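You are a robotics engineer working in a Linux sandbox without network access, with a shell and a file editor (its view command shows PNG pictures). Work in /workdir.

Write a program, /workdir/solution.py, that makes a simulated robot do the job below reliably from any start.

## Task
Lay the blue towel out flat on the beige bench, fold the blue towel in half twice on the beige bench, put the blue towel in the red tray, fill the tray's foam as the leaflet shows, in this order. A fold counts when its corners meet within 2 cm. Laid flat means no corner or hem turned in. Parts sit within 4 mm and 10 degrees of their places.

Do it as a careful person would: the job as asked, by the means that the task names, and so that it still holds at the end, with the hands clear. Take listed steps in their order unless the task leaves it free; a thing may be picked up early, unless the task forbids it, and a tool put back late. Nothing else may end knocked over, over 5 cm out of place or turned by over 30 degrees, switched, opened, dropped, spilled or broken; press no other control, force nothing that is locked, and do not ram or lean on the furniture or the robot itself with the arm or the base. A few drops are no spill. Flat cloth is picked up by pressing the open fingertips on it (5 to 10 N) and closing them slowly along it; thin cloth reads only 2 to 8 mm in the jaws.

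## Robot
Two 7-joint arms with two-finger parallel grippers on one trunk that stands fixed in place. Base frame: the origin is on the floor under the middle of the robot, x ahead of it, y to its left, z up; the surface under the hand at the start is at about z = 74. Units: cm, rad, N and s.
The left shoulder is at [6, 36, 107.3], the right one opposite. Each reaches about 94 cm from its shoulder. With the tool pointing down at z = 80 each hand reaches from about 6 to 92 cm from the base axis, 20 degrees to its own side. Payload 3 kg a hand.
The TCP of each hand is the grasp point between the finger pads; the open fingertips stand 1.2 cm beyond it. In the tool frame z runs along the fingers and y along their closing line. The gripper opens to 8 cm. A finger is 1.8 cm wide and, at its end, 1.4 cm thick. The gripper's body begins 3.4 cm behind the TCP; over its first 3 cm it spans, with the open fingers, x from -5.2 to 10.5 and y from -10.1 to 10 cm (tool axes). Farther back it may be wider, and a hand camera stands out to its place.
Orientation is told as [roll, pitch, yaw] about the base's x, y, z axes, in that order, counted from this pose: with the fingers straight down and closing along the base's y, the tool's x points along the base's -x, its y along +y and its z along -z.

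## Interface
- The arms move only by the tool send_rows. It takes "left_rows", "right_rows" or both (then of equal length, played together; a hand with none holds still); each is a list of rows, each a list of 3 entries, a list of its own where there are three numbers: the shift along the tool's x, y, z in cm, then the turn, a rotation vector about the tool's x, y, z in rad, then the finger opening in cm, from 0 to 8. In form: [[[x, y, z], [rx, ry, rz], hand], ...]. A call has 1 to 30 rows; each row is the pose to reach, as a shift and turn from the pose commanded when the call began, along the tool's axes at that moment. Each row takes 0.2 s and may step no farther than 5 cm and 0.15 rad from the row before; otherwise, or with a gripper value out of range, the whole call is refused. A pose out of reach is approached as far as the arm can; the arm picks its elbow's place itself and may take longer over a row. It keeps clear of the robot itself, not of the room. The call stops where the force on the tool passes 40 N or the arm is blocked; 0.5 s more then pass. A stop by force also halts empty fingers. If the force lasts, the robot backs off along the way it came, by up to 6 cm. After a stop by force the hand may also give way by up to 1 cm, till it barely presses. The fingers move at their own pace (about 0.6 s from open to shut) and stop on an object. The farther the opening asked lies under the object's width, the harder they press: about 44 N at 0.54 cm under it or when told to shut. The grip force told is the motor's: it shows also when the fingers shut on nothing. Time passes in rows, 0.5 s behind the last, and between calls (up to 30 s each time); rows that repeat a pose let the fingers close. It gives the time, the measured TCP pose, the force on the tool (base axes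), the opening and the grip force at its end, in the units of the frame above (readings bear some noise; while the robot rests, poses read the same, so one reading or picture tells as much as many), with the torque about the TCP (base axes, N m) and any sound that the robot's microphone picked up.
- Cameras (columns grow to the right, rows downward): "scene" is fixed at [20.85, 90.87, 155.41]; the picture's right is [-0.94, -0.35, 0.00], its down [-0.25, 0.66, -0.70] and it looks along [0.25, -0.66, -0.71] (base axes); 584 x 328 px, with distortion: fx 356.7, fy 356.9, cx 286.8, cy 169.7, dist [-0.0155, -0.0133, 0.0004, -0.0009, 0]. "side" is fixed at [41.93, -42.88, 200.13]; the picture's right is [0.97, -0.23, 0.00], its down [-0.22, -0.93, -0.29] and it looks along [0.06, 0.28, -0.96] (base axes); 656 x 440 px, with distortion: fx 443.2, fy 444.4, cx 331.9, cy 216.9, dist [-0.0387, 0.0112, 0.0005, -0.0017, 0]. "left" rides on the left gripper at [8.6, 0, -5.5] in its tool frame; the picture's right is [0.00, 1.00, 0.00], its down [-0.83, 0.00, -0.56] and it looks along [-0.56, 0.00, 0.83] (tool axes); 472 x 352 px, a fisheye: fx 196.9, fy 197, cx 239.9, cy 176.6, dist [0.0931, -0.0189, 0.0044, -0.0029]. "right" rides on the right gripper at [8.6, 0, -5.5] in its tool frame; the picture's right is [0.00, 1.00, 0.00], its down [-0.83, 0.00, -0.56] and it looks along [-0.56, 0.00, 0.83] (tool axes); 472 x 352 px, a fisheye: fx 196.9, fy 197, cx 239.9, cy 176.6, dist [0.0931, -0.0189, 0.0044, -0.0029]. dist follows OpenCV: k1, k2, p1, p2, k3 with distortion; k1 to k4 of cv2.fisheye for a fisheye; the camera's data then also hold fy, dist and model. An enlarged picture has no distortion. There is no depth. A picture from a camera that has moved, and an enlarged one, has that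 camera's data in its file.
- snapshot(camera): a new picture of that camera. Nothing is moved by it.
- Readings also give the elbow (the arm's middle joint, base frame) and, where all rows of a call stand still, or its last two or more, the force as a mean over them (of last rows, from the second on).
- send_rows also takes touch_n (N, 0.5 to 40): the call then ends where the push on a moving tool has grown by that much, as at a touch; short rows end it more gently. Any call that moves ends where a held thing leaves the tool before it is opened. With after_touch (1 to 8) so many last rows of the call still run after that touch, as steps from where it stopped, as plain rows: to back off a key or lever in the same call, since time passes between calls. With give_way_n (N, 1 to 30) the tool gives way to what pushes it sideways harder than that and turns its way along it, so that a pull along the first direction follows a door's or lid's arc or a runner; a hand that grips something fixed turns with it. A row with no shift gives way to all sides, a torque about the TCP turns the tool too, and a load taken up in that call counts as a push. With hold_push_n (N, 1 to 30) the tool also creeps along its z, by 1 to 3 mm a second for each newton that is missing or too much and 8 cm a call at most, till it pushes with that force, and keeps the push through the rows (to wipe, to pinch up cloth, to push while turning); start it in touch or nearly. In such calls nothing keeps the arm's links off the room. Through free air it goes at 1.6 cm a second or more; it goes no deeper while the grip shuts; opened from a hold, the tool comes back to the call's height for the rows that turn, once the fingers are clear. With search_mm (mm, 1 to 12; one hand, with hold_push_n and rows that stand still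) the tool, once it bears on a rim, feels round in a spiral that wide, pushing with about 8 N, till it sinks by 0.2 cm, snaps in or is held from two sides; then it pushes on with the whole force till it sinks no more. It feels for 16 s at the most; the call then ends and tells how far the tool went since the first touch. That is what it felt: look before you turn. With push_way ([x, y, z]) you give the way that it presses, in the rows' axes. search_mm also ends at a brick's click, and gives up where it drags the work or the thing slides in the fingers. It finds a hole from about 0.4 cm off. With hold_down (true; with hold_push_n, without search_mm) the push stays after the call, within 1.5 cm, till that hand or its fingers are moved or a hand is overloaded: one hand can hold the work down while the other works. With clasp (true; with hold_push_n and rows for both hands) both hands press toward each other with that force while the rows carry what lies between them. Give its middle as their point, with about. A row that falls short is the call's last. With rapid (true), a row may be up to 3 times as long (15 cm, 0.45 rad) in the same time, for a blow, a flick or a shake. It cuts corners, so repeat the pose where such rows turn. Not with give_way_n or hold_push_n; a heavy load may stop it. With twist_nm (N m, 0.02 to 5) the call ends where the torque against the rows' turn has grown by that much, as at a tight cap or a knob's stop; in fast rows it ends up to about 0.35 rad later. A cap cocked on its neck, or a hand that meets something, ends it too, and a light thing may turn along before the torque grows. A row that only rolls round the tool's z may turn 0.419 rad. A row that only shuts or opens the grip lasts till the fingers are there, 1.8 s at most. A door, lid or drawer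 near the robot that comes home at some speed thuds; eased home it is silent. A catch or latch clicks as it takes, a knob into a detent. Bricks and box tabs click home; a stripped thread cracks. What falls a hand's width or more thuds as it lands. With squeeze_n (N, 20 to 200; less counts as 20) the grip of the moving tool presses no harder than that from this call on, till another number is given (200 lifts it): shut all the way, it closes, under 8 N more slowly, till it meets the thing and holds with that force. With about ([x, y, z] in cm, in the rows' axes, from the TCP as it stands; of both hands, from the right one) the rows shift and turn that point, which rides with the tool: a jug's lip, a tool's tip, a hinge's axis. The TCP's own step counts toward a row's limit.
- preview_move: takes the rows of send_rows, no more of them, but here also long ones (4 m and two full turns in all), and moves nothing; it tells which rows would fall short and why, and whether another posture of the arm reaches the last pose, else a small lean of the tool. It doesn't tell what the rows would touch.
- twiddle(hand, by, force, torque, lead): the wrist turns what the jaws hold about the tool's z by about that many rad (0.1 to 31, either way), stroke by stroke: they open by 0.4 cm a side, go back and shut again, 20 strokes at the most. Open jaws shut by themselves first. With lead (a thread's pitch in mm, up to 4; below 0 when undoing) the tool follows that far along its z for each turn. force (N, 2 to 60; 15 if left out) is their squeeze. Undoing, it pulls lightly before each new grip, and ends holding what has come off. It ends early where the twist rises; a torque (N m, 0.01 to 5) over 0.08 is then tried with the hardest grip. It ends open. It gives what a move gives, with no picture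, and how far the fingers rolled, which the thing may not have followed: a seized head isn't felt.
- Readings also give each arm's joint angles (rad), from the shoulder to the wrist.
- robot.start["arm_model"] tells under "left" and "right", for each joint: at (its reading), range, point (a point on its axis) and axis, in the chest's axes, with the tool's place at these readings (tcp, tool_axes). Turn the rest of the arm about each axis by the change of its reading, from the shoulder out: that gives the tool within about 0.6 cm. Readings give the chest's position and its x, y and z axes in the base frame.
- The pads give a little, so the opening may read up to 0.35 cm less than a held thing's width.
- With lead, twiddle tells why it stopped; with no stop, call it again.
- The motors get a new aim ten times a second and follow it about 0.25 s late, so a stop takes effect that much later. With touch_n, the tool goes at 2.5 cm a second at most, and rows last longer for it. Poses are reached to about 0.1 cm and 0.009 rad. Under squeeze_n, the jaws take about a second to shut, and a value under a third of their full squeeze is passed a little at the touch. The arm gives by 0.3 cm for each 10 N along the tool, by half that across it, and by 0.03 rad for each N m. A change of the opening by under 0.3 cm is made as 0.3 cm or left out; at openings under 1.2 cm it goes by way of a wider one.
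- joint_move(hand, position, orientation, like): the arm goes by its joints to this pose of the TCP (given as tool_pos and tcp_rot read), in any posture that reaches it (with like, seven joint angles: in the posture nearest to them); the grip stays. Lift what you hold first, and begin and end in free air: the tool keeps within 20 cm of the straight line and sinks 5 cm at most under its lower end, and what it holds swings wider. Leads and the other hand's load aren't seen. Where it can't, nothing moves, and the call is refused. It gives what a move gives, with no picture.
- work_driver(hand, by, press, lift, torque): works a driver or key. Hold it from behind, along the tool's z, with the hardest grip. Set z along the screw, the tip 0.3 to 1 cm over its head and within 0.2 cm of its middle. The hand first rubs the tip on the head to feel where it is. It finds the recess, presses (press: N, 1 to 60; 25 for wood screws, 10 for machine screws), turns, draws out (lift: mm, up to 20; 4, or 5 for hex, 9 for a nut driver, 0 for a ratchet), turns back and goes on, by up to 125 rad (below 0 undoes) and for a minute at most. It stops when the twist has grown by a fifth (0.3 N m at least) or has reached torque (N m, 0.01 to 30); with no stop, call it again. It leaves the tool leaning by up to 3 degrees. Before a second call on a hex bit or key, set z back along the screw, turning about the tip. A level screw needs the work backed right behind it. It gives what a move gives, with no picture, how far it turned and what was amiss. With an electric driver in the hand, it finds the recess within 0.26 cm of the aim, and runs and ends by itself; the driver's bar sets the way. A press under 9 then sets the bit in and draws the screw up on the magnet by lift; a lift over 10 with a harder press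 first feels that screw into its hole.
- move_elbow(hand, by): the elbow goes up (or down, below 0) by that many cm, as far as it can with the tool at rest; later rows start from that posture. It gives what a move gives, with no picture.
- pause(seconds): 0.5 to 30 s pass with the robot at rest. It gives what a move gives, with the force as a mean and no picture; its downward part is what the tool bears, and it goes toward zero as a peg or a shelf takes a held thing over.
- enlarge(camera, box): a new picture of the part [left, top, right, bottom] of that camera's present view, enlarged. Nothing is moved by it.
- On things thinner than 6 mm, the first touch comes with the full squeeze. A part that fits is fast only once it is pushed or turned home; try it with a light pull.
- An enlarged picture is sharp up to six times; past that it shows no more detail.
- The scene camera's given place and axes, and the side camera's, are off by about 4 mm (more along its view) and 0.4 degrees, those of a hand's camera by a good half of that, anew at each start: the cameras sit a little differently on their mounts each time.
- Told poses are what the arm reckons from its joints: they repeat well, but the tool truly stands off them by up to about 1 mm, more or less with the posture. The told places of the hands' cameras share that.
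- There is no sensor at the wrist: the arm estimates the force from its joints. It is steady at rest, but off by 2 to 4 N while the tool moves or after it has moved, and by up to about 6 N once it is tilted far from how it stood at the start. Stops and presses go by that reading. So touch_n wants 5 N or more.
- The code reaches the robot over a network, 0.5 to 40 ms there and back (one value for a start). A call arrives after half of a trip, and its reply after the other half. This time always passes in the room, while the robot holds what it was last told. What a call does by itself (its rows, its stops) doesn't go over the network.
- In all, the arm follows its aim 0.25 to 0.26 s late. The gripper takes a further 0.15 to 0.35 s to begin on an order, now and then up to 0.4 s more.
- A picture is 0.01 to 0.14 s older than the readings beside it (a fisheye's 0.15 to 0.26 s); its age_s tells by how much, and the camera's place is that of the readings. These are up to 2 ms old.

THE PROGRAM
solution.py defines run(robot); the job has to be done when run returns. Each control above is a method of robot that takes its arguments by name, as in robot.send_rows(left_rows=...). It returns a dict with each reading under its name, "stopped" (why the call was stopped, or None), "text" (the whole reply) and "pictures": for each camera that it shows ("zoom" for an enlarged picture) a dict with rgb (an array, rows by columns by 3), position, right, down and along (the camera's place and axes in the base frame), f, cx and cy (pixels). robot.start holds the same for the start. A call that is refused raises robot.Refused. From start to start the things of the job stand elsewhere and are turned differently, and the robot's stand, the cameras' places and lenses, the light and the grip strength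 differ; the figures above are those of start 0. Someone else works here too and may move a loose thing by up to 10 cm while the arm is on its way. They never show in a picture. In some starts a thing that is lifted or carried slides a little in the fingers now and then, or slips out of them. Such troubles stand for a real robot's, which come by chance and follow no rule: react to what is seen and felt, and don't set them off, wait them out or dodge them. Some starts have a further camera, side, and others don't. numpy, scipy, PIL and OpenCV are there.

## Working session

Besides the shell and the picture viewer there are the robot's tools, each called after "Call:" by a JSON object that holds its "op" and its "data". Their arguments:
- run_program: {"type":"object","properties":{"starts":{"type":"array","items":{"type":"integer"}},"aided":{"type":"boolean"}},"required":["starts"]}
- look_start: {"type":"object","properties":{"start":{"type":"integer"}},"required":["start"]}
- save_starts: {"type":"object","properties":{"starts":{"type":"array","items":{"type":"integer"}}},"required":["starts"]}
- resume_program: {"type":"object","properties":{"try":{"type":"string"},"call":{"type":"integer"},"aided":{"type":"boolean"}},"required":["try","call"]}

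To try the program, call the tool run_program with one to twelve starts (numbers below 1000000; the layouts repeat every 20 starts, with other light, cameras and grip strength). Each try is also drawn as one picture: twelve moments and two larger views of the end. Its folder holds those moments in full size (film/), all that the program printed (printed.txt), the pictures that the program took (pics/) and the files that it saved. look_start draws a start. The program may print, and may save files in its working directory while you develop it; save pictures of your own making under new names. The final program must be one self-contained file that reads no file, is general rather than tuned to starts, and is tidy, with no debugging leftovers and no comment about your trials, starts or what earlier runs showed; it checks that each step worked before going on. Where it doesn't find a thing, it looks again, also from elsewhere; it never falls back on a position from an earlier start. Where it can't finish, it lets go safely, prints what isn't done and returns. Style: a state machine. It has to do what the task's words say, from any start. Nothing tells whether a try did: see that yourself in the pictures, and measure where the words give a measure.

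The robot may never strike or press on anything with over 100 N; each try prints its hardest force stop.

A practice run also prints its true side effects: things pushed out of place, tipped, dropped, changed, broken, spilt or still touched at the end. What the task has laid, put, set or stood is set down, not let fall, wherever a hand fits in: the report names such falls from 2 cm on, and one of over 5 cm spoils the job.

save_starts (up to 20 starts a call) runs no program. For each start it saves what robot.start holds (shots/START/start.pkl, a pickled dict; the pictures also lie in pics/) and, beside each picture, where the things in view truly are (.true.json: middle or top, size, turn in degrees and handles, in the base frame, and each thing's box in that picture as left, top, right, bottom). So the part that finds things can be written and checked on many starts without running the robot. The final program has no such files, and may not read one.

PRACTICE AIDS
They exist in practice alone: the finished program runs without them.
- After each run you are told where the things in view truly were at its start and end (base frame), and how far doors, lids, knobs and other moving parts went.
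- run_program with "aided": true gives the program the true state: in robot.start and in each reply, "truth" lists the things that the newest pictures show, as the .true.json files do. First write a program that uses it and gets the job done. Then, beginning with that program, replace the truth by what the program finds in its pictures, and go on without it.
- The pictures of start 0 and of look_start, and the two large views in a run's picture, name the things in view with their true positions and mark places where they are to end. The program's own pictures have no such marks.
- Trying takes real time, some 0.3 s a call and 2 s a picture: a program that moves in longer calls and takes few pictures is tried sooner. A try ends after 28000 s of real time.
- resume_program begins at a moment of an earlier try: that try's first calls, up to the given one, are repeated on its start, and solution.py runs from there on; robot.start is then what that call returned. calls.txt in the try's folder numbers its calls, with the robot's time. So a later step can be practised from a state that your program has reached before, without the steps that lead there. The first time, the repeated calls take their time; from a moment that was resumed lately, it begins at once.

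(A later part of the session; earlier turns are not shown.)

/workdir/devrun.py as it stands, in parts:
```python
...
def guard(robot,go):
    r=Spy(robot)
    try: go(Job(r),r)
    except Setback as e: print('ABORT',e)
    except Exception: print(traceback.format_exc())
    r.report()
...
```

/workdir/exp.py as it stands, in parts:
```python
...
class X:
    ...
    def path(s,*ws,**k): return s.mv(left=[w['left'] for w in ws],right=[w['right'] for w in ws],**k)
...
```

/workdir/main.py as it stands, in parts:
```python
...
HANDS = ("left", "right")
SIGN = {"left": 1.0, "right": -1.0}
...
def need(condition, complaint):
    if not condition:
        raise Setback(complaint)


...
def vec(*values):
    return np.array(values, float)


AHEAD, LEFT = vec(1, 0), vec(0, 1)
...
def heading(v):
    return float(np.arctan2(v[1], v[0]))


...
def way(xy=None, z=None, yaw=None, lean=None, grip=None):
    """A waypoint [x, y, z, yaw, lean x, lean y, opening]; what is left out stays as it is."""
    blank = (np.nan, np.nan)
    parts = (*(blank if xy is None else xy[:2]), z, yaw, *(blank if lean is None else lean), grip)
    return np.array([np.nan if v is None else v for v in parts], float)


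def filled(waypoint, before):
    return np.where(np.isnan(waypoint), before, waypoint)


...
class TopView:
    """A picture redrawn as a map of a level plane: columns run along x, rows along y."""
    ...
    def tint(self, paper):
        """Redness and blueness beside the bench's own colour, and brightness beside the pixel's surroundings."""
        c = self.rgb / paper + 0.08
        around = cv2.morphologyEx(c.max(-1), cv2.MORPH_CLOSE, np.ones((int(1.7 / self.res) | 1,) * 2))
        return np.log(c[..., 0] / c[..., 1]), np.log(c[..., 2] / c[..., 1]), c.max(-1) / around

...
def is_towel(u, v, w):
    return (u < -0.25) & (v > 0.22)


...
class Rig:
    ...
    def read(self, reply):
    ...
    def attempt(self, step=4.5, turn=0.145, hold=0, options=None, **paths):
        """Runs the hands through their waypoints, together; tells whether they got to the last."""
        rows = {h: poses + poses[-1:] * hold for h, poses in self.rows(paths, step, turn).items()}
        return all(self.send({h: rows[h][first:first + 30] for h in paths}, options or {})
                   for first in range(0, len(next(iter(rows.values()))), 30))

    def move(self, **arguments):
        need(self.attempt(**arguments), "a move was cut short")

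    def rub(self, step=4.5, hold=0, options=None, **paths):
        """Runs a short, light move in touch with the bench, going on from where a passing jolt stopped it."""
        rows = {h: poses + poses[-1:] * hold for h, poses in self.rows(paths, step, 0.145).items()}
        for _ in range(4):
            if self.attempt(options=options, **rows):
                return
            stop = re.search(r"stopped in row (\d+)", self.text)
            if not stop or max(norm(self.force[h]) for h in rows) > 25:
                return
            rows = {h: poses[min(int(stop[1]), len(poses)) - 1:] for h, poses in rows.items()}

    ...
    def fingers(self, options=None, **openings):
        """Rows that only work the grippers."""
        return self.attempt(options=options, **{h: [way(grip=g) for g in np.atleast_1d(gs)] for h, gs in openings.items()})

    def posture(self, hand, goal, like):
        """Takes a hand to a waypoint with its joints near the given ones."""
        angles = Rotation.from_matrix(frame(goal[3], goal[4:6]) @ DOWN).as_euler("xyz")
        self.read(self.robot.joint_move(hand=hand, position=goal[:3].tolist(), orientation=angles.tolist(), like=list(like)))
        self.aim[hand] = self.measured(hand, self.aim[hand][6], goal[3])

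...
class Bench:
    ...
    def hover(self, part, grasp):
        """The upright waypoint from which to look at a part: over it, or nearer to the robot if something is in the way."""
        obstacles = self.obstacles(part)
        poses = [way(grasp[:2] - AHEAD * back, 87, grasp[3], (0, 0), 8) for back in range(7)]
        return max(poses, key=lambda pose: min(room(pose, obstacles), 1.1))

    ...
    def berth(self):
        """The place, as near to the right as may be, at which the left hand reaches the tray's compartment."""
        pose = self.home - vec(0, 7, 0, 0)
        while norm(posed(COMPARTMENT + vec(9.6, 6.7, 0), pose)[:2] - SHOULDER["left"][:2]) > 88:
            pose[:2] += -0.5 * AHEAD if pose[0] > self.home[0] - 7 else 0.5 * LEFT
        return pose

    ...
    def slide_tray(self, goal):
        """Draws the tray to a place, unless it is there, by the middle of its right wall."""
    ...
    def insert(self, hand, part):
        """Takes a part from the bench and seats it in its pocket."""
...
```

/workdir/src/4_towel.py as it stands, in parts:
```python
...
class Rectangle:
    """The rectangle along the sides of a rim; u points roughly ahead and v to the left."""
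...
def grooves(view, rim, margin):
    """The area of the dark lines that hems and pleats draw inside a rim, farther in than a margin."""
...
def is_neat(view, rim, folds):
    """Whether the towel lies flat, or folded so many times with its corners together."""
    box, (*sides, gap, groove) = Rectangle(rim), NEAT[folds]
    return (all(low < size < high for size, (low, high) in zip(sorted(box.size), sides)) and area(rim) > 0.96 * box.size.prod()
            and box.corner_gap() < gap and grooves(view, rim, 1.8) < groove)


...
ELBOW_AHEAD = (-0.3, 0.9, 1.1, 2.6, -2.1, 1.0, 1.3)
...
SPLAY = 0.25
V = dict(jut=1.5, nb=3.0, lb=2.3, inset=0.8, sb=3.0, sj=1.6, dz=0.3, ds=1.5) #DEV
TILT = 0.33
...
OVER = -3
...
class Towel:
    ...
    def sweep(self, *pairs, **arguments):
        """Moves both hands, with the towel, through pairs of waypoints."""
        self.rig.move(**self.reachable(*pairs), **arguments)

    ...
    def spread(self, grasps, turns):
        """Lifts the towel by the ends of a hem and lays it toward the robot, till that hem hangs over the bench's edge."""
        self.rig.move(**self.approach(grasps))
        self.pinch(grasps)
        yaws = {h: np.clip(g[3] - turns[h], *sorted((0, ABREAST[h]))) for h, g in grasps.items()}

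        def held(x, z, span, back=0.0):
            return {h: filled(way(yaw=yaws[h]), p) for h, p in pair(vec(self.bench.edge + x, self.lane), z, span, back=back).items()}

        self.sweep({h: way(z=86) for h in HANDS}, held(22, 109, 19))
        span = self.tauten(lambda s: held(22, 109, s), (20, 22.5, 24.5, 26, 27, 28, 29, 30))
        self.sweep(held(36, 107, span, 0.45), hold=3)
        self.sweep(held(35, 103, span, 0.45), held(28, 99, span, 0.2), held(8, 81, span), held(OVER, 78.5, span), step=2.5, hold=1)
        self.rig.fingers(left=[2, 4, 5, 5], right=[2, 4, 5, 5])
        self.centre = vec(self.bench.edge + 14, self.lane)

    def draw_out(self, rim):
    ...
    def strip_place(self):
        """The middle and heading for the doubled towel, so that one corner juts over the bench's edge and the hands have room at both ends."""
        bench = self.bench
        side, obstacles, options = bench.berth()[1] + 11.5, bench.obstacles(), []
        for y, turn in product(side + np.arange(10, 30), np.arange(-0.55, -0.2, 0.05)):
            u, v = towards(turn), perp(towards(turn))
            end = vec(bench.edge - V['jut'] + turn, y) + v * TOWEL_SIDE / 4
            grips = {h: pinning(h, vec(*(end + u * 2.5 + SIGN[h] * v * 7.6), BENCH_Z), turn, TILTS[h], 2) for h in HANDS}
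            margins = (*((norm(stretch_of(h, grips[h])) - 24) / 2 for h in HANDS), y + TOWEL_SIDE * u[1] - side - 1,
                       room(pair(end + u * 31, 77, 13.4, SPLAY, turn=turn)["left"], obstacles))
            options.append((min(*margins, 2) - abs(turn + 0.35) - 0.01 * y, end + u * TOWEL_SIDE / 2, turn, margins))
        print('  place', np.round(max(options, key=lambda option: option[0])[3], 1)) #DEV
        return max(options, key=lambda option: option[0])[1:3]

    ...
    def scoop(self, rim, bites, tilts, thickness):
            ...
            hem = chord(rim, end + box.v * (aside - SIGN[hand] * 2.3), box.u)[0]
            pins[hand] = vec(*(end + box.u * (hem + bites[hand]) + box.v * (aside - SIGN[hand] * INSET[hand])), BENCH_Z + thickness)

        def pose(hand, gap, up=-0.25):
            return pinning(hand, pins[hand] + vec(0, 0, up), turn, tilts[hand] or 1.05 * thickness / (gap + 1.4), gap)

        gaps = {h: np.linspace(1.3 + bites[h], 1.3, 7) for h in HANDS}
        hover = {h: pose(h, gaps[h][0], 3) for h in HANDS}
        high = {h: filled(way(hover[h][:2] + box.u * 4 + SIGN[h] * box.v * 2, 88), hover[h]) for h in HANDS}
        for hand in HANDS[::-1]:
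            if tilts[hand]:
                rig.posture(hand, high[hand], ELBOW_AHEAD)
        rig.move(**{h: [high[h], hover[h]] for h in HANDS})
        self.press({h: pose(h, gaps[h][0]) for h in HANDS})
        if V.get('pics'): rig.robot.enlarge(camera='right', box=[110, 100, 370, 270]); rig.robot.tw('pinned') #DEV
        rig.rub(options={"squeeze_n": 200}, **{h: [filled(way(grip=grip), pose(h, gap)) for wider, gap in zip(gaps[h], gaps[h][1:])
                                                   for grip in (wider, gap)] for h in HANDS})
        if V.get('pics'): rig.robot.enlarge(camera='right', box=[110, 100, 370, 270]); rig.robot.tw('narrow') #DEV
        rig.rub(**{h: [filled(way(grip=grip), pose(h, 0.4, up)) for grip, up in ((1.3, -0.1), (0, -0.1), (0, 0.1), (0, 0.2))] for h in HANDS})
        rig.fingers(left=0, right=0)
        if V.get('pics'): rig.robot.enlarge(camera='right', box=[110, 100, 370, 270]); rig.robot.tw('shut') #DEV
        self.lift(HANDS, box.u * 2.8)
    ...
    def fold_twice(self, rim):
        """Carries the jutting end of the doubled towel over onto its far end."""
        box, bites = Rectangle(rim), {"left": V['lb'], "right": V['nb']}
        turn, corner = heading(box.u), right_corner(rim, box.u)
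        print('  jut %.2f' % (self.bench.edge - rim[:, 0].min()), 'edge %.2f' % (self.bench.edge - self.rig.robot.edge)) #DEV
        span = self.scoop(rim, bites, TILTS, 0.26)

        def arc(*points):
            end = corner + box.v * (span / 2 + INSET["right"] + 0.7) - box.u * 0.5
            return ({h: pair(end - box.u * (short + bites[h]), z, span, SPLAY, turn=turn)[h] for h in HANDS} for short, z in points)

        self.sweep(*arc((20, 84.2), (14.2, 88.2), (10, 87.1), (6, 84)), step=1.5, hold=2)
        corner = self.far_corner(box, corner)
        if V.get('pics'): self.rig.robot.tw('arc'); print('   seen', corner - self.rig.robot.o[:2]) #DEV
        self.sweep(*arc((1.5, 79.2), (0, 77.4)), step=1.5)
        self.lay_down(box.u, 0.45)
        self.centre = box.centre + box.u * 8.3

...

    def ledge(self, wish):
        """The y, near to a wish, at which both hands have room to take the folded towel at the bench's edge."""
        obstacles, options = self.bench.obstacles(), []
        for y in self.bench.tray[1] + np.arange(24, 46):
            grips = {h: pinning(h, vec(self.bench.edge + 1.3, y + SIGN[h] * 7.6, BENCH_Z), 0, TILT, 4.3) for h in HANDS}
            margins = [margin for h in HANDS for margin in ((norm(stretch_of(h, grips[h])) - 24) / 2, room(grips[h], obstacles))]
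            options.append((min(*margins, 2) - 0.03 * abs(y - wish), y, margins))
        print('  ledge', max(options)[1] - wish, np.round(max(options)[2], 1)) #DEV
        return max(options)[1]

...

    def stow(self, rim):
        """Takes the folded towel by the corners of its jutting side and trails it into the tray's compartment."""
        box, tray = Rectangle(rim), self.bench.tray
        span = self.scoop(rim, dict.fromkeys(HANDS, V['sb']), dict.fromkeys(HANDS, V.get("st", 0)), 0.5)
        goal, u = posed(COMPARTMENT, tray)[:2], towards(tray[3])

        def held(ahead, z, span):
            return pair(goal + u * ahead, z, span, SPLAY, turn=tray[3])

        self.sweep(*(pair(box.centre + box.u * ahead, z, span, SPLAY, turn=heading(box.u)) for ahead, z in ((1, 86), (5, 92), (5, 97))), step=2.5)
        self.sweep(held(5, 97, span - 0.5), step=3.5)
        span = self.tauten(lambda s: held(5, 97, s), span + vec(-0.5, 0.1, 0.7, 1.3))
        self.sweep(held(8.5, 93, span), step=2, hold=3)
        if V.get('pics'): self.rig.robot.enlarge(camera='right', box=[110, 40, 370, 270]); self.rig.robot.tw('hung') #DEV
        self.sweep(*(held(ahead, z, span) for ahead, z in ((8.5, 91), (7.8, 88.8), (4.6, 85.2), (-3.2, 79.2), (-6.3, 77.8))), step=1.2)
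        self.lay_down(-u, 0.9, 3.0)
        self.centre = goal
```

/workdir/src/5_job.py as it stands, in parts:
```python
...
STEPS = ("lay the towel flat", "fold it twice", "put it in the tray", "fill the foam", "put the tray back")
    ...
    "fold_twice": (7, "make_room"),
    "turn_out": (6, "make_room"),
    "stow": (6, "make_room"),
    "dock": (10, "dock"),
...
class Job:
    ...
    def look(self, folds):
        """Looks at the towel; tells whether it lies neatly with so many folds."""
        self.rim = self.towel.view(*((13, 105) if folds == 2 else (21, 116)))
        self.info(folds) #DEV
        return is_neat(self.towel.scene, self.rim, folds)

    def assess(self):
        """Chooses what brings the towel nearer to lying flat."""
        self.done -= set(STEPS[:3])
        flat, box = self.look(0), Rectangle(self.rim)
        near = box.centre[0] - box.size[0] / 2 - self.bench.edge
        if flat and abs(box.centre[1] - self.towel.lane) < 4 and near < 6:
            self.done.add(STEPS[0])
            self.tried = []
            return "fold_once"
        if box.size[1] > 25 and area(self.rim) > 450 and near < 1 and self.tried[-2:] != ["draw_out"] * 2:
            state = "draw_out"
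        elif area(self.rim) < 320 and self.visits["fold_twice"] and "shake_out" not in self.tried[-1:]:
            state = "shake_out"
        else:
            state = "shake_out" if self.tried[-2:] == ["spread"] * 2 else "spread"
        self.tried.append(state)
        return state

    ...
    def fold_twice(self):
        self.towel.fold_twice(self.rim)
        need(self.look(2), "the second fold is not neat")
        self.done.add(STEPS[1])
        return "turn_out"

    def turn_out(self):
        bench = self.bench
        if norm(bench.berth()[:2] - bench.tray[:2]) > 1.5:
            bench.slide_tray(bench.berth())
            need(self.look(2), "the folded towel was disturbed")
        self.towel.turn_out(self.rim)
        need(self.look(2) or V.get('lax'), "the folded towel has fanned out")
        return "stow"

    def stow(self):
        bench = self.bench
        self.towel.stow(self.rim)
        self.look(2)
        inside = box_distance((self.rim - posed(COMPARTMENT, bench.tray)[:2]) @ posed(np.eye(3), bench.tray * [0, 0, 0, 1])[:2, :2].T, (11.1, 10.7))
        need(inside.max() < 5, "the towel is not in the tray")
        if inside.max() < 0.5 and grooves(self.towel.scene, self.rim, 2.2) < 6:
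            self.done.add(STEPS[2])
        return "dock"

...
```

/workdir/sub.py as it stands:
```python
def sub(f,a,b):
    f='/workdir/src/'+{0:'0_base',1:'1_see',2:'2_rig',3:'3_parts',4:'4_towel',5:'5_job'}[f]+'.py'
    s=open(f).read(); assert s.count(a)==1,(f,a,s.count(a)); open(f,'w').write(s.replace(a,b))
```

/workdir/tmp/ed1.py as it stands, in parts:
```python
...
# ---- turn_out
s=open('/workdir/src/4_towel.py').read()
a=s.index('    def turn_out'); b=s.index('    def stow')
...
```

View /workdir/tmp/a.png

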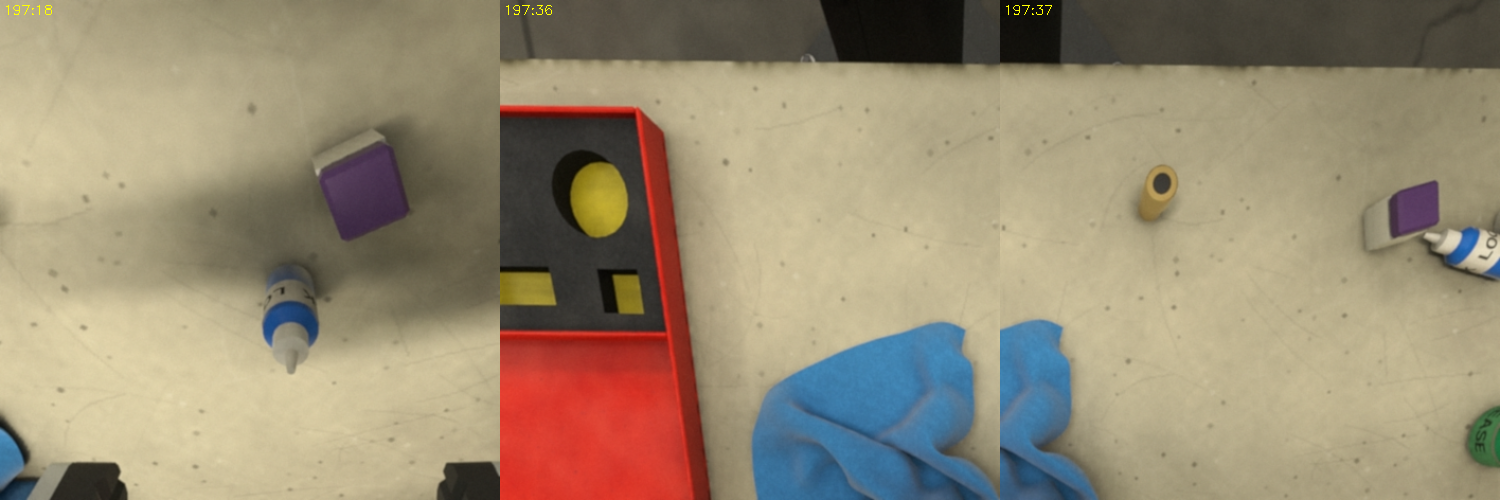

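```bash
cd /workdir; python - <<'E'
from sub import sub
import re
f='src/4_towel.py'; s=open(f).read()
a=s.index('    def ledge(self, wish):'); b=s.index('    def stow(self, rim):')
s=s[:a]+s[b:]
s=s.replace('''        """Takes the folded towel by the corners of its jutting side and trails it into the tray's compartment."""''','''        """Takes the folded towel by the ends of its crease and trails it into the tray's compartment."""''')
s=s.replace("dict.fromkeys(HANDS, V['sb']), dict.fromkeys(HANDS, V.get(\"st\", 0))","dict.fromkeys(HANDS, 3.0), dict.fromkeys(HANDS, 0)")
s=s.replace("V['jut']","1.5").replace('''{"left": V['lb'], "right": V['nb']}''','{"left": 2.3, "right": 3.0}')
s=s.replace("V = dict(jut=1.5, nb=3.0, lb=2.3, inset=0.8, sb=3.0, sj=1.6, dz=0.3, ds=1.5) #DEV","V = dict() #DEV")
open(f,'w').write(s)
sub(4,'''        self.sweep(held(35, 103, span, 0.45), held(28, 99, span, 0.2), held(8, 81, span), held(OVER, 78.5, span), step=2.5, hold=1)
        self.rig.fingers(left=[2, 4, 5, 5], right=[2, 4, 5, 5])
        self.centre = vec(self.bench.edge + 14, self.lane)
''','''        self.sweep(held(35, 103, span, 0.45), held(28, 99, span, 0.2), held(8, 81, span), step=2.5)
        self.sweep(held(OVER, 78.5, span) if span > 25 and self.trails_far() else held(6, 78, span), step=2.5, hold=1)
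        self.rig.fingers(left=[2, 4, 5, 5], right=[2, 4, 5, 5])
        self.centre = vec(self.bench.edge + 14, self.lane)

    def trails_far(self):
        """Whether enough of the held towel lies on the bench to keep it there when its hem hangs over the edge."""
        blue = False
        for hand in HANDS:
            view = TopView(self.rig.robot.snapshot(camera=hand)["pictures"][hand], (self.bench.edge + 31, self.lane), (9, 20), res=0.4)
            blue = blue | is_towel(*view.tint(self.bench.paper[hand])) & view.seen
            print('  far', hand, int((is_towel(*view.tint(self.bench.paper[hand])) & view.seen).sum() * 0.16), end='') #DEV
        print() #DEV
        return blue.sum() * view.res ** 2 > 120
''')
sub(4,'''        high = {h: filled(way(hover[h][:2] + box.u * 4 + SIGN[h] * box.v * 2, 88), hover[h]) for h in HANDS}
        for hand in HANDS[::-1]:
            if tilts[hand]:
                rig.posture(hand, high[hand], ELBOW_AHEAD)
        rig.move(''','''        high = {h: filled(way(hover[h][:2] + box.u * 4 + SIGN[h] * box.v * 2, 88), hover[h]) for h in HANDS}
        for ahead in (0, 5, 10, 15) if tilts["right"] else ():
            with suppress(rig.robot.Refused):
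                rig.posture("right", filled(way(high["right"][:2] + AHEAD * ahead, 88 + ahead / 2), high["right"]), ELBOW_AHEAD)
                break
        rig.move(''')
sub(2,"        for _ in range(4):\n            if self.attempt(options=options, **rows):","        for _ in range(8):\n            if self.attempt(options=options, **rows):")
f='src/5_job.py'; s=open(f).read()
s=s.replace('    "turn_out": (6, "make_room"),\n','')
a=s.index('        return "turn_out"'); b=s.index('        self.towel.stow(self.rim)')
s=s[:a]+'''        return "stow"

    def stow(self):
        bench = self.bench
        bench.slide_tray(bench.berth())
        need(self.look(2), "the folded towel was disturbed")
'''+s[b:]
open(f,'w').write(s)
sub(5,'''        self.done -= set(STEPS[:3])
        flat, box = self.look(0), Rectangle(self.rim)
        near =''','''        flat, box = self.look(0), Rectangle(self.rim)
        if STEPS[0] in self.done and is_neat(self.towel.scene, self.rim, 2) and self.misses["stow"] < 3:
            self.misses["stow"] += 1
            self.done.add(STEPS[1])
            return "stow"
        if STEPS[0] in self.done and is_neat(self.towel.scene, self.rim, 1) and self.juts() and self.misses["fold"] < 2:
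            self.misses["fold"] += 1
            return "fold_twice"
        self.done -= set(STEPS[:3])
        self.misses["stow"] = self.misses["fold"] = 0
        near =''')
sub(5,'''    def assess(self):''','''    def juts(self):
        """Whether the doubled towel lies as the second fold needs it, with its near right corner over the bench's edge."""
        box = Rectangle(self.rim)
        return box.size[0] > box.size[1] and heading(box.u) < -0.1 and self.bench.edge - self.rim[:, 0].min() > 0.7

    def assess(self):''')
sub(5,'''        """Chooses what brings the towel nearer to lying flat."""''','''        """Takes up the folding where it stopped, or chooses what brings the towel nearer to lying flat."""''')
sub(5,'''        need(inside.max() < 5, "the towel is not in the tray")''','''        print('  inside %.1f' % inside.max(), 'groove %.1f' % grooves(self.towel.scene, self.rim, 2.2)) #DEV
        need(inside.max() < 5, "the towel is not in the tray")''')
E
python build.py; cat > solution.py <<'E'
import sys; sys.path.insert(0,'/workdir')
from devrun import *
def go(j,r):
    main.V['pics']=1; j.run()
def run(robot): guard(robot,go)
E
python -c "import main"
```

```text
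(no output)
```

Call:
{"op": "run_program", "data": {"starts": [200,201,202,203,204,205,206,207,208,209,210,211], "aided": true}}

```text
start 200: the program ran to its end; ended at 1148 s after 600 calls; force stops 7, the hardest at 40 N; side effects: none; picture: runs/069_start200/film.png
truly, at the start (base frame, cm): blue towel middle [50.6, -1.5, 76.1], its own corners [[53.5, 1.0, 74.1], [61.7, -4.2, 75.8], [54.1, -10.4, 74.1], [37.4, 3.6, 74.1]], 30% lying open; beige bench top [59.7, -2.0, 74.0], turned -90.0 degrees; red tray top [63.0, -34.0, 74.4], turned -90.0 degrees; grease tin middle [38.4, 24.1, 75.8], turned -108.0 degrees; oil bottle middle [51.5, 32.7, 78.3], turned -66.0 degrees; threadlock bottle middle [56.8, 30.6, 77.5], turned -89.0 degrees; bit case middle [62.4, 14.6, 76.1], turned -94.0 degrees; earplug case middle [52.4, 23.7, 76.0], turned 13.0 degrees; air coupling middle [46.4, 45.1, 76.1], turned 60.0 degrees; red tray middle [56.5, -34.0, 75.5], turned -90.0 degrees; leaflet middle [76.2, 33.4, 88.3], turned -91.0 degrees
truly, at the end (base frame, cm): blue towel middle [62.4, -34.2, 74.8], its own corners [[70.5, -42.0, 75.1], [70.3, -42.2, 75.0], [70.3, -41.9, 74.5], [69.8, -41.7, 75.2]], 27% lying open; beige bench top [59.7, -2.0, 74.0], turned -90.0 degrees; red tray top [63.3, -33.9, 74.4], turned -90.0 degrees; grease tin middle [43.9, -26.8, 76.2], turned -139.0 degrees; oil bottle middle [43.1, -41.2, 78.7], turned -116.0 degrees; threadlock bottle middle [42.7, -34.1, 77.9], turned -136.0 degrees; bit case middle [49.3, -33.4, 76.5], turned -91.0 degrees; earplug case middle [49.7, -25.9, 76.4], turned 0.0 degrees; air coupling middle [49.3, -41.4, 76.5], turned -53.0 degrees; leaflet middle [76.2, 33.4,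 88.3], turned -91.0 degrees; red tray middle [56.8, -33.9, 75.5], turned -90.0 degrees

start 201: the program ran to its end; ended at 550 s after 298 calls; force stops 0; side effects: none; picture: runs/069_start201/film.png
truly, at the start (base frame, cm): blue towel middle [62.0, 3.3, 75.8], its own corners [[64.2, 6.7, 74.1], [72.8, 3.4, 75.8], [69.5, -7.6, 74.1], [48.6, 8.6, 74.1]], 34% lying open; beige bench top [59.8, 3.0, 74.0], turned -90.0 degrees; red tray top [63.0, -29.0, 74.4], turned -90.0 degrees; grease tin middle [46.9, 33.7, 75.8], turned 107.0 degrees; oil bottle middle [42.2, 18.0, 78.3], turned 103.0 degrees; threadlock bottle middle [58.0, 27.6, 77.5], turned 133.0 degrees; bit case middle [41.3, 51.6, 76.1], turned -82.0 degrees; earplug case middle [40.9, 25.0, 76.0], turned -16.0 degrees; air coupling middle [65.9, 10.8, 76.1], turned -74.0 degrees; leaflet middle [76.6, 40.8, 88.3], turned -91.0 degrees; red tray middle [56.5, -29.0, 75.5], turned -90.0 degrees
truly, at the end (base frame, cm): blue towel middle [63.5, -28.7, 74.9], its own corners [[69.5, -36.2, 76.5], [70.9, -36.5, 74.5], [71.5, -36.7, 74.7], [69.5, -37.0, 76.1]], 26% lying open; beige bench top [59.8, 3.0, 74.0], turned -90.0 degrees; red tray top [63.5, -28.9, 74.4], turned -93.0 degrees; grease tin middle [44.3, -20.8, 77.1], turned 59.0 degrees; oil bottle middle [43.2, -35.5, 78.7], turned -154.0 degrees; threadlock bottle middle [43.1, -28.3, 77.9], turned 84.0 degrees; bit case middle [49.5, -27.8, 76.5], turned 87.0 degrees; earplug case middle [50.2, -20.3, 76.4], turned -2.0 degrees; air coupling middle [49.3, -35.9, 76.5], turned 120.0 degrees; leaflet middle [76.6, 40.8, 88.3], turned -91.0 degrees; red tray middle [57.1, -28.6, 75.5], turned -93.0 degrees

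start 202: the program ran to its end; ended at 556 s after 312 calls; force stops 1, the hardest at 40 N; side effects: none; picture: runs/069_start202/film.png
truly, at the start (base frame, cm): blue towel middle [59.9, 1.6, 75.9], its own corners [[63.9, 3.6, 74.1], [69.9, -1.8, 76.3], [63.1, -9.8, 74.1], [48.5, 10.2, 74.1]], 33% lying open; beige bench top [64.8, 8.0, 74.0], turned -90.0 degrees; red tray top [68.0, -24.0, 74.4], turned -90.0 degrees; grease tin middle [46.7, 27.1, 75.8], turned 142.0 degrees; oil bottle middle [66.4, 23.7, 78.3], turned 120.0 degrees; threadlock bottle middle [51.2, 35.3, 77.5], turned 131.0 degrees; bit case middle [60.3, 52.2, 76.1], turned 139.0 degrees; earplug case middle [58.2, 38.8, 76.0], turned -3.0 degrees; air coupling middle [59.1, 27.8, 76.1], turned 54.0 degrees; red tray middle [61.5, -24.0, 75.5], turned -90.0 degrees; leaflet middle [81.4, 46.5, 88.3], turned -90.0 degrees
truly, at the end (base frame, cm): blue towel middle [68.6, -22.1, 76.0], its own corners [[70.0, -20.2, 74.5], [76.0, -19.9, 74.5], [73.7, -31.8, 76.5], [73.7, -30.1, 74.5]], 23% lying open; beige bench top [64.8, 8.0, 74.0], turned -90.0 degrees; red tray top [68.2, -24.4, 74.4], turned -91.0 degrees; grease tin middle [48.8, -16.9, 76.2], turned 76.0 degrees; oil bottle middle [47.9, -31.4, 78.7], turned -74.0 degrees; threadlock bottle middle [47.6, -24.3, 77.9], turned 64.0 degrees; bit case middle [54.2, -23.5, 76.5], turned 89.0 degrees; earplug case middle [54.6, -16.0, 76.4], turned -1.0 degrees; air coupling middle [54.1, -31.6, 76.5], turned -91.0 degrees; leaflet middle [81.4, 46.5, 88.3], turned -90.0 degrees; red tray middle [61.7, -24.2, 75.5], turned -91.0 degrees

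start 203: the program ran to its end; ended at 1233 s after 805 calls; force stops 2, the hardest at 40 N; side effects: none; picture: runs/069_start203/film.png
truly, at the start (base frame, cm): blue towel middle [66.9, 10.0, 76.1], its own corners [[69.7, 12.5, 74.2], [77.3, 6.2, 75.2], [70.2, -2.3, 74.7], [57.8, 18.9, 74.1]], 28% lying open; beige bench top [69.8, 8.0, 74.0], turned -90.0 degrees; red tray top [73.0, -24.0, 74.4], turned -90.0 degrees; grease tin middle [59.9, 51.3, 75.8], turned -85.0 degrees; oil bottle middle [62.5, 29.2, 78.3], turned -119.0 degrees; threadlock bottle middle [59.5, 35.4, 77.5], turned -109.0 degrees; bit case middle [72.3, 26.9, 76.1], turned 150.0 degrees; earplug case middle [46.9, 34.3, 76.0], turned 5.0 degrees; air coupling middle [72.4, 51.7, 76.1], turned 49.0 degrees; red tray middle [66.5, -24.0, 75.5], turned -90.0 degrees; leaflet middle [84.9, 43.8, 88.3], turned -90.0 degrees
truly, at the end (base frame, cm): blue towel middle [73.0, -21.6, 75.6], its own corners [[78.9, -30.5, 74.9], [79.5, -29.7, 75.1], [79.2, -24.2, 74.5], [83.0, -23.3, 76.3]], 26% lying open; beige bench top [69.8, 8.0, 74.0], turned -90.0 degrees; red tray top [73.0, -23.3, 74.4], turned -91.0 degrees; grease tin middle [53.6, -16.2, 76.2], turned -145.0 degrees; oil bottle middle [53.0, -30.6, 78.7], turned 32.0 degrees; threadlock bottle middle [52.5, -23.4, 77.9], turned -164.0 degrees; bit case middle [59.0, -22.7, 76.5], turned 90.0 degrees; earplug case middle [46.9, 34.3, 76.0], turned 5.0 degrees; air coupling middle [74.8, 52.4, 75.0], turned 99.0 degrees; leaflet middle [84.9, 43.8, 88.3], turned -90.0 degrees; red tray middle [66.5, -23.2, 75.5], turned -91.0 degrees

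start 204: the program ran to its end; ended at 526 s after 292 calls; force stops 0; side effects: none; picture: runs/069_start204/film.png
truly, at the start (base frame, cm): blue towel middle [71.4, 5.6, 76.0], its own corners [[73.8, 6.3, 74.1], [79.7, -1.6, 75.3], [75.1, -6.2, 75.9], [62.4, 13.8, 77.1]], 29% lying open; beige bench top [69.8, 3.0, 74.0], turned -90.0 degrees; red tray top [73.0, -29.0, 74.4], turned -90.0 degrees; grease tin middle [65.1, 15.6, 75.8], turned -90.0 degrees; oil bottle middle [50.9, 31.8, 78.3], turned -137.0 degrees; threadlock bottle middle [57.0, 46.1, 77.5], turned 121.0 degrees; bit case middle [68.8, 24.3, 76.1], turned -10.0 degrees; earplug case middle [69.6, 30.0, 76.0], turned -17.0 degrees; air coupling middle [62.7, 37.2, 76.1], turned 115.0 degrees; leaflet middle [86.0, 40.6, 88.3], turned -89.0 degrees; red tray middle [66.5, -29.0, 75.5], turned -90.0 degrees
truly, at the end (base frame, cm): blue towel middle [74.0, -27.4, 75.7], its own corners [[80.1, -35.8, 75.0], [80.8, -35.9, 74.5], [80.8, -30.9, 74.5], [83.7, -28.8, 76.6]], 25% lying open; beige bench top [69.8, 3.0, 74.0], turned -90.0 degrees; red tray top [73.3, -29.0, 74.4], turned -91.0 degrees; grease tin middle [54.0, -21.5, 76.2], turned -41.0 degrees; oil bottle middle [53.2, -36.1, 78.7], turned -91.0 degrees; threadlock bottle middle [52.9, -28.9, 77.9], turned 55.0 degrees; bit case middle [59.3, -28.2, 76.5], turned -91.0 degrees; earplug case middle [59.8, -20.7, 76.4], turned -1.0 degrees; air coupling middle [59.2, -36.1, 76.5], turned -28.0 degrees; leaflet middle [86.0, 40.6, 88.3], turned -89.0 degrees; red tray middle [66.8, -28.9, 75.5], turned -91.0 degrees

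start 205: the program ran to its end; ended at 567 s after 314 calls; force stops 0; side effects: none; picture: runs/069_start205/film.png
truly, at the start (base frame, cm): blue towel middle [55.8, -2.3, 76.1], its own corners [[59.2, -0.7, 74.1], [63.4, -9.7, 74.6], [55.9, -14.5, 74.1], [49.2, 9.0, 74.1]], 32% lying open; beige bench top [54.7, -2.0, 74.0], turned -90.0 degrees; red tray top [58.0, -34.0, 74.4], turned -90.0 degrees; grease tin middle [56.5, 39.7, 75.8], turned -161.0 degrees; oil bottle middle [50.9, 11.7, 78.3], turned 170.0 degrees; threadlock bottle middle [56.5, 15.8, 77.5], turned -7.0 degrees; bit case middle [41.1, 40.7, 76.1], turned 52.0 degrees; earplug case middle [44.5, 31.6, 76.0], turned -50.0 degrees; air coupling middle [34.5, 11.9, 76.1], turned -16.0 degrees; leaflet middle [70.4, 35.9, 88.3], turned -93.0 degrees; red tray middle [51.5, -34.0, 75.5], turned -90.0 degrees
truly, at the end (base frame, cm): blue towel middle [57.5, -33.6, 75.2], its own corners [[63.1, -41.6, 77.6], [63.8, -40.6, 74.5], [64.6, -41.3, 74.6], [63.1, -41.5, 77.3]], 24% lying open; beige bench top [54.7, -2.0, 74.0], turned -90.0 degrees; red tray top [58.2, -33.6, 74.4], turned -90.0 degrees; grease tin middle [38.8, -26.4, 76.2], turned 148.0 degrees; oil bottle middle [38.1, -41.1, 78.7], turned -103.0 degrees; threadlock bottle middle [37.7, -33.8, 77.9], turned -51.0 degrees; bit case middle [44.1, -32.9, 76.5], turned -91.0 degrees; earplug case middle [44.7, -25.6, 76.4], turned -1.0 degrees; air coupling middle [44.3, -41.0, 76.5], turned -8.0 degrees; leaflet middle [70.4, 35.9, 88.3], turned -93.0 degrees; red tray middle [51.7, -33.6, 75.5], turned -90.0 degrees

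start 206: the program ran to its end; ended at 986 s after 546 calls; force stops 42, the hardest at 47 N; side effects: none; picture: runs/069_start206/film.png
truly, at the start (base frame, cm): blue towel middle [55.8, 6.6, 75.9], its own corners [[59.2, 8.2, 74.1], [65.6, 2.9, 76.2], [57.3, -6.4, 74.1], [46.0, 15.9, 74.1]], 32% lying open; beige bench top [54.8, 8.0, 74.0], turned -90.0 degrees; red tray top [58.0, -24.0, 74.4], turned -90.0 degrees; grease tin middle [47.3, 26.9, 75.8], turned 140.0 degrees; oil bottle middle [38.2, 25.6, 78.3], turned 95.0 degrees; threadlock bottle middle [53.9, 43.4, 77.5], turned -82.0 degrees; bit case middle [53.6, 34.6, 76.1], turned 43.0 degrees; earplug case middle [37.4, 43.6, 76.0], turned 16.0 degrees; air coupling middle [41.2, 18.5, 76.1], turned -177.0 degrees; leaflet middle [68.3, 44.9, 88.3], turned -82.0 degrees; red tray middle [51.5, -24.0, 75.5], turned -90.0 degrees
truly, at the end (base frame, cm): blue towel middle [46.7, 10.9, 75.3], its own corners [[56.6, 21.7, 74.1], [36.0, 10.9, 74.8], [36.1, 11.5, 75.8], [56.1, 16.7, 74.1]], 28% lying open; beige bench top [54.8, 8.0, 74.0], turned -90.0 degrees; red tray top [58.0, -24.0, 74.4], turned -90.0 degrees; grease tin middle [35.0, 60.9, 75.8], turned -161.0 degrees; oil bottle middle [45.9, 54.0, 78.3], turned 140.0 degrees; threadlock bottle middle [53.9, 43.4, 77.5], turned -82.0 degrees; bit case middle [53.6, 34.6, 76.1], turned 43.0 degrees; earplug case middle [37.4, 43.6, 76.0], turned 16.0 degrees; air coupling middle [42.9, 35.9, 76.1], turned -156.0 degrees; leaflet middle [68.3, 44.9, 88.3], turned -82.0 degrees; red tray middle [51.5, -24.1, 75.5], turned -90.0 degrees

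start 207: the program ran to its end; ended at 853 s after 629 calls; force stops 0; side effects: none; picture: runs/069_start207/film.png
truly, at the start (base frame, cm): blue towel middle [58.8, -5.0, 75.8], its own corners [[62.5, -4.6, 74.1], [67.1, -12.5, 75.4], [58.8, -17.3, 74.3], [51.8, 5.4, 74.1]], 32% lying open; beige bench top [59.7, -2.0, 74.0], turned -90.0 degrees; red tray top [63.0, -34.0, 74.4], turned -90.0 degrees; grease tin middle [49.9, 43.0, 75.8], turned 33.0 degrees; oil bottle middle [51.8, 16.9, 78.3], turned 7.0 degrees; threadlock bottle middle [54.1, 24.4, 77.5], turned 53.0 degrees; bit case middle [46.1, 10.9, 76.1], turned 75.0 degrees; earplug case middle [64.0, 15.6, 76.0], turned -155.0 degrees; air coupling middle [54.2, 9.3, 76.1], turned 110.0 degrees; leaflet middle [76.3, 35.8, 88.3], turned -90.0 degrees; red tray middle [56.5, -34.0, 75.5], turned -90.0 degrees
truly, at the end (base frame, cm): blue towel middle [63.2, -33.2, 74.9], its own corners [[70.2, -40.3, 75.2], [70.7, -41.3, 74.5], [69.7, -42.5, 74.6], [71.4, -39.5, 75.4]], 26% lying open; beige bench top [59.7, -2.0, 74.0], turned -90.0 degrees; red tray top [63.4, -33.5, 74.4], turned -90.0 degrees; grease tin middle [43.8, -26.5, 76.2], turned -11.0 degrees; oil bottle middle [43.3, -41.0, 78.7], turned 57.0 degrees; threadlock bottle middle [53.2, 24.6, 75.2], turned 76.0 degrees; bit case middle [49.4, -33.0, 76.5], turned -90.0 degrees; earplug case middle [59.8, 44.1, 76.0], turned -180.0 degrees; air coupling middle [43.2, 36.4, 76.1], turned 48.0 degrees; leaflet middle [76.3, 35.8, 88.3], turned -90.0 degrees; red tray middle [56.9, -33.5, 75.5], turned -90.0 degrees

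start 208: the program ran to its end; ended at 1209 s after 831 calls; force stops 57, the hardest at 43 N; side effects: none; picture: runs/069_start208/film.png
truly, at the start (base frame, cm): blue towel middle [43.5, 6.3, 76.0], its own corners [[47.1, 6.8, 74.1], [49.3, -2.7, 75.6], [46.4, -5.5, 75.5], [37.9, 15.0, 74.1]], 28% lying open; beige bench top [49.7, 8.0, 74.0], turned -90.0 degrees; red tray top [53.0, -24.0, 74.4], turned -90.0 degrees; grease tin middle [42.5, 43.2, 75.8], turned -168.0 degrees; oil bottle middle [43.5, 56.2, 78.3], turned -16.0 degrees; threadlock bottle middle [67.5, 16.1, 77.5], turned 57.0 degrees; bit case middle [31.1, 48.2, 76.1], turned -6.0 degrees; earplug case middle [50.9, 28.1, 76.0], turned 152.0 degrees; air coupling middle [45.6, 33.9, 76.1], turned 69.0 degrees; leaflet middle [64.6, 47.0, 88.3], turned -91.0 degrees; red tray middle [46.5, -24.0, 75.5], turned -90.0 degrees
truly, at the end (base frame, cm): blue towel middle [52.8, -24.5, 75.3], its own corners [[59.4, -32.3, 77.0], [61.1, -30.4, 76.2], [60.3, -32.6, 77.4], [58.3, -30.2, 74.5]], 24% lying open; beige bench top [49.7, 8.0, 74.0], turned -90.0 degrees; red tray top [53.0, -24.0, 74.4], turned -91.0 degrees; grease tin middle [33.5, -16.7, 76.2], turned 132.0 degrees; oil bottle middle [32.9, -31.4, 78.7], turned -16.0 degrees; threadlock bottle middle [32.0, 63.4, 77.5], turned -13.0 degrees; bit case middle [42.7, 9.3, 75.1], turned -69.0 degrees; earplug case middle [48.8, 46.8, 76.0], turned -180.0 degrees; air coupling middle [45.6, 33.9, 76.1], turned 69.0 degrees; leaflet middle [64.6, 47.0, 88.3], turned -91.0 degrees; red tray middle [46.5, -23.9, 75.5], turned -91.0 degrees

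start 209: the program ran to its end; ended at 770 s after 608 calls; force stops 0; side effects: none; picture: runs/069_start209/film.png
truly, at the start (base frame, cm): blue towel middle [56.9, -1.5, 75.9], its own corners [[58.7, 1.9, 74.1], [67.2, -2.4, 74.2], [65.4, -10.9, 74.1], [44.0, 2.2, 74.1]], 34% lying open; beige bench top [59.7, -2.0, 74.0], turned -90.0 degrees; red tray top [63.0, -34.0, 74.4], turned -90.0 degrees; grease tin middle [57.8, 25.6, 75.8], turned -157.0 degrees; oil bottle middle [48.3, 29.6, 78.3], turned -91.0 degrees; threadlock bottle middle [42.2, 29.5, 77.5], turned 86.0 degrees; bit case middle [46.3, 21.5, 76.1], turned 142.0 degrees; earplug case middle [57.9, 42.5, 76.0], turned -165.0 degrees; air coupling middle [57.5, 14.8, 76.1], turned -167.0 degrees; red tray middle [56.5, -34.0, 75.5], turned -90.0 degrees; leaflet middle [76.4, 36.5, 88.3], turned -90.0 degrees
truly, at the end (base frame, cm): blue towel middle [63.1, -32.1, 75.5], its own corners [[69.3, -40.9, 74.8], [70.1, -39.7, 74.5], [68.5, -34.8, 74.5], [72.7, -33.9, 76.8]], 25% lying open; beige bench top [59.7, -2.0, 74.0], turned -90.0 degrees; red tray top [63.2, -33.7, 74.4], turned -91.0 degrees; grease tin middle [43.9, -26.5, 76.2], turned 168.0 degrees; oil bottle middle [43.1, -41.0, 78.7], turned -38.0 degrees; threadlock bottle middle [42.5, -32.9, 77.3], turned 30.0 degrees; bit case middle [49.3, -32.9, 76.5], turned -91.0 degrees; earplug case middle [57.5, 32.5, 75.3], turned -170.0 degrees; air coupling middle [49.2, -41.0, 76.5], turned 118.0 degrees; leaflet middle [76.4, 36.5, 88.3], turned -90.0 degrees; red tray middle [56.7, -33.6, 75.5], turned -91.0 degrees

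start 210: the program ran to its end; ended at 797 s after 605 calls; force stops 0; side effects: none; picture: runs/069_start210/film.png
truly, at the start (base frame, cm): blue towel middle [62.6, -7.1, 75.8], its own corners [[65.7, -6.0, 74.1], [69.7, -16.0, 75.9], [61.4, -21.1, 74.1], [57.3, 2.1, 74.1]], 33% lying open; beige bench top [59.7, -2.0, 74.0], turned -90.0 degrees; red tray top [63.0, -34.0, 74.4], turned -90.0 degrees; grease tin middle [61.6, 17.4, 75.8], turned 84.0 degrees; oil bottle middle [43.5, 39.9, 78.3], turned -13.0 degrees; threadlock bottle middle [55.3, 16.6, 77.5], turned 59.0 degrees; bit case middle [47.2, 30.5, 76.1], turned -4.0 degrees; earplug case middle [59.7, 24.6, 76.0], turned 114.0 degrees; air coupling middle [37.8, 43.7, 76.1], turned -85.0 degrees; red tray middle [56.5, -34.0, 75.5], turned -90.0 degrees; leaflet middle [75.8, 32.1, 88.3], turned -90.0 degrees
truly, at the end (base frame, cm): blue towel middle [63.6, -32.1, 75.6], its own corners [[69.4, -41.2, 76.1], [70.1, -39.3, 74.5], [69.4, -34.9, 74.5], [72.8, -34.7, 77.4]], 26% lying open; beige bench top [59.7, -2.0, 74.0], turned -90.0 degrees; red tray top [63.2, -33.5, 74.4], turned -90.0 degrees; grease tin middle [43.7, -26.6, 76.2], turned -56.0 degrees; oil bottle middle [43.3, -41.0, 78.7], turned -14.0 degrees; threadlock bottle middle [49.8, 30.6, 75.2], turned 99.0 degrees; bit case middle [49.2, -32.9, 76.5], turned -89.0 degrees; earplug case middle [59.7, 24.6, 76.0], turned 114.0 degrees; air coupling middle [37.8, 43.7, 76.1], turned -85.0 degrees; leaflet middle [75.8, 32.1, 88.3], turned -90.0 degrees; red tray middle [56.7, -33.5, 75.5], turned -90.0 degrees

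start 211: the program ran to its end; ended at 534 s after 311 calls; force stops 5, the hardest at 40 N; side effects: none; picture: runs/069_start211/film.png
truly, at the start (base frame, cm): blue towel middle [54.0, -8.9, 76.1], its own corners [[58.1, -9.2, 74.1], [62.0, -15.4, 75.5], [52.7, -20.8, 74.1], [46.8, 2.0, 74.1]], 31% lying open; beige bench top [54.7, -7.0, 74.0], turned -90.0 degrees; red tray top [58.0, -39.0, 74.4], turned -90.0 degrees; grease tin middle [57.8, 27.8, 75.8], turned -38.0 degrees; oil bottle middle [34.1, 21.8, 78.3], turned 126.0 degrees; threadlock bottle middle [33.4, 8.6, 77.5], turned -24.0 degrees; bit case middle [34.2, 37.1, 76.1], turned -61.0 degrees; earplug case middle [43.2, 28.3, 76.0], turned -23.0 degrees; air coupling middle [44.8, 21.2, 76.1], turned 3.0 degrees; leaflet middle [71.4, 31.5, 88.3], turned -90.0 degrees; red tray middle [51.5, -39.0, 75.5], turned -90.0 degrees
truly, at the end (base frame, cm): blue towel middle [57.4, -37.3, 74.9], its own corners [[61.9, -46.1, 75.2], [65.0, -43.3, 74.5], [65.3, -46.6, 74.9], [65.3, -44.5, 76.4]], 28% lying open; beige bench top [54.7, -7.0, 74.0], turned -90.0 degrees; red tray top [58.3, -38.8, 74.4], turned -91.0 degrees; grease tin middle [38.9, -31.6, 76.2], turned -114.0 degrees; oil bottle middle [38.2, -46.2, 78.7], turned -130.0 degrees; threadlock bottle middle [37.9, -39.0, 77.9], turned -31.0 degrees; bit case middle [44.3, -38.2, 76.5], turned -90.0 degrees; earplug case middle [44.6, -30.6, 76.4], turned -1.0 degrees; air coupling middle [44.3, -46.1, 76.5], turned 3.0 degrees; leaflet middle [71.4, 31.5, 88.3], turned -90.0 degrees; red tray middle [51.8, -38.7, 75.5], turned -91.0 degrees
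```

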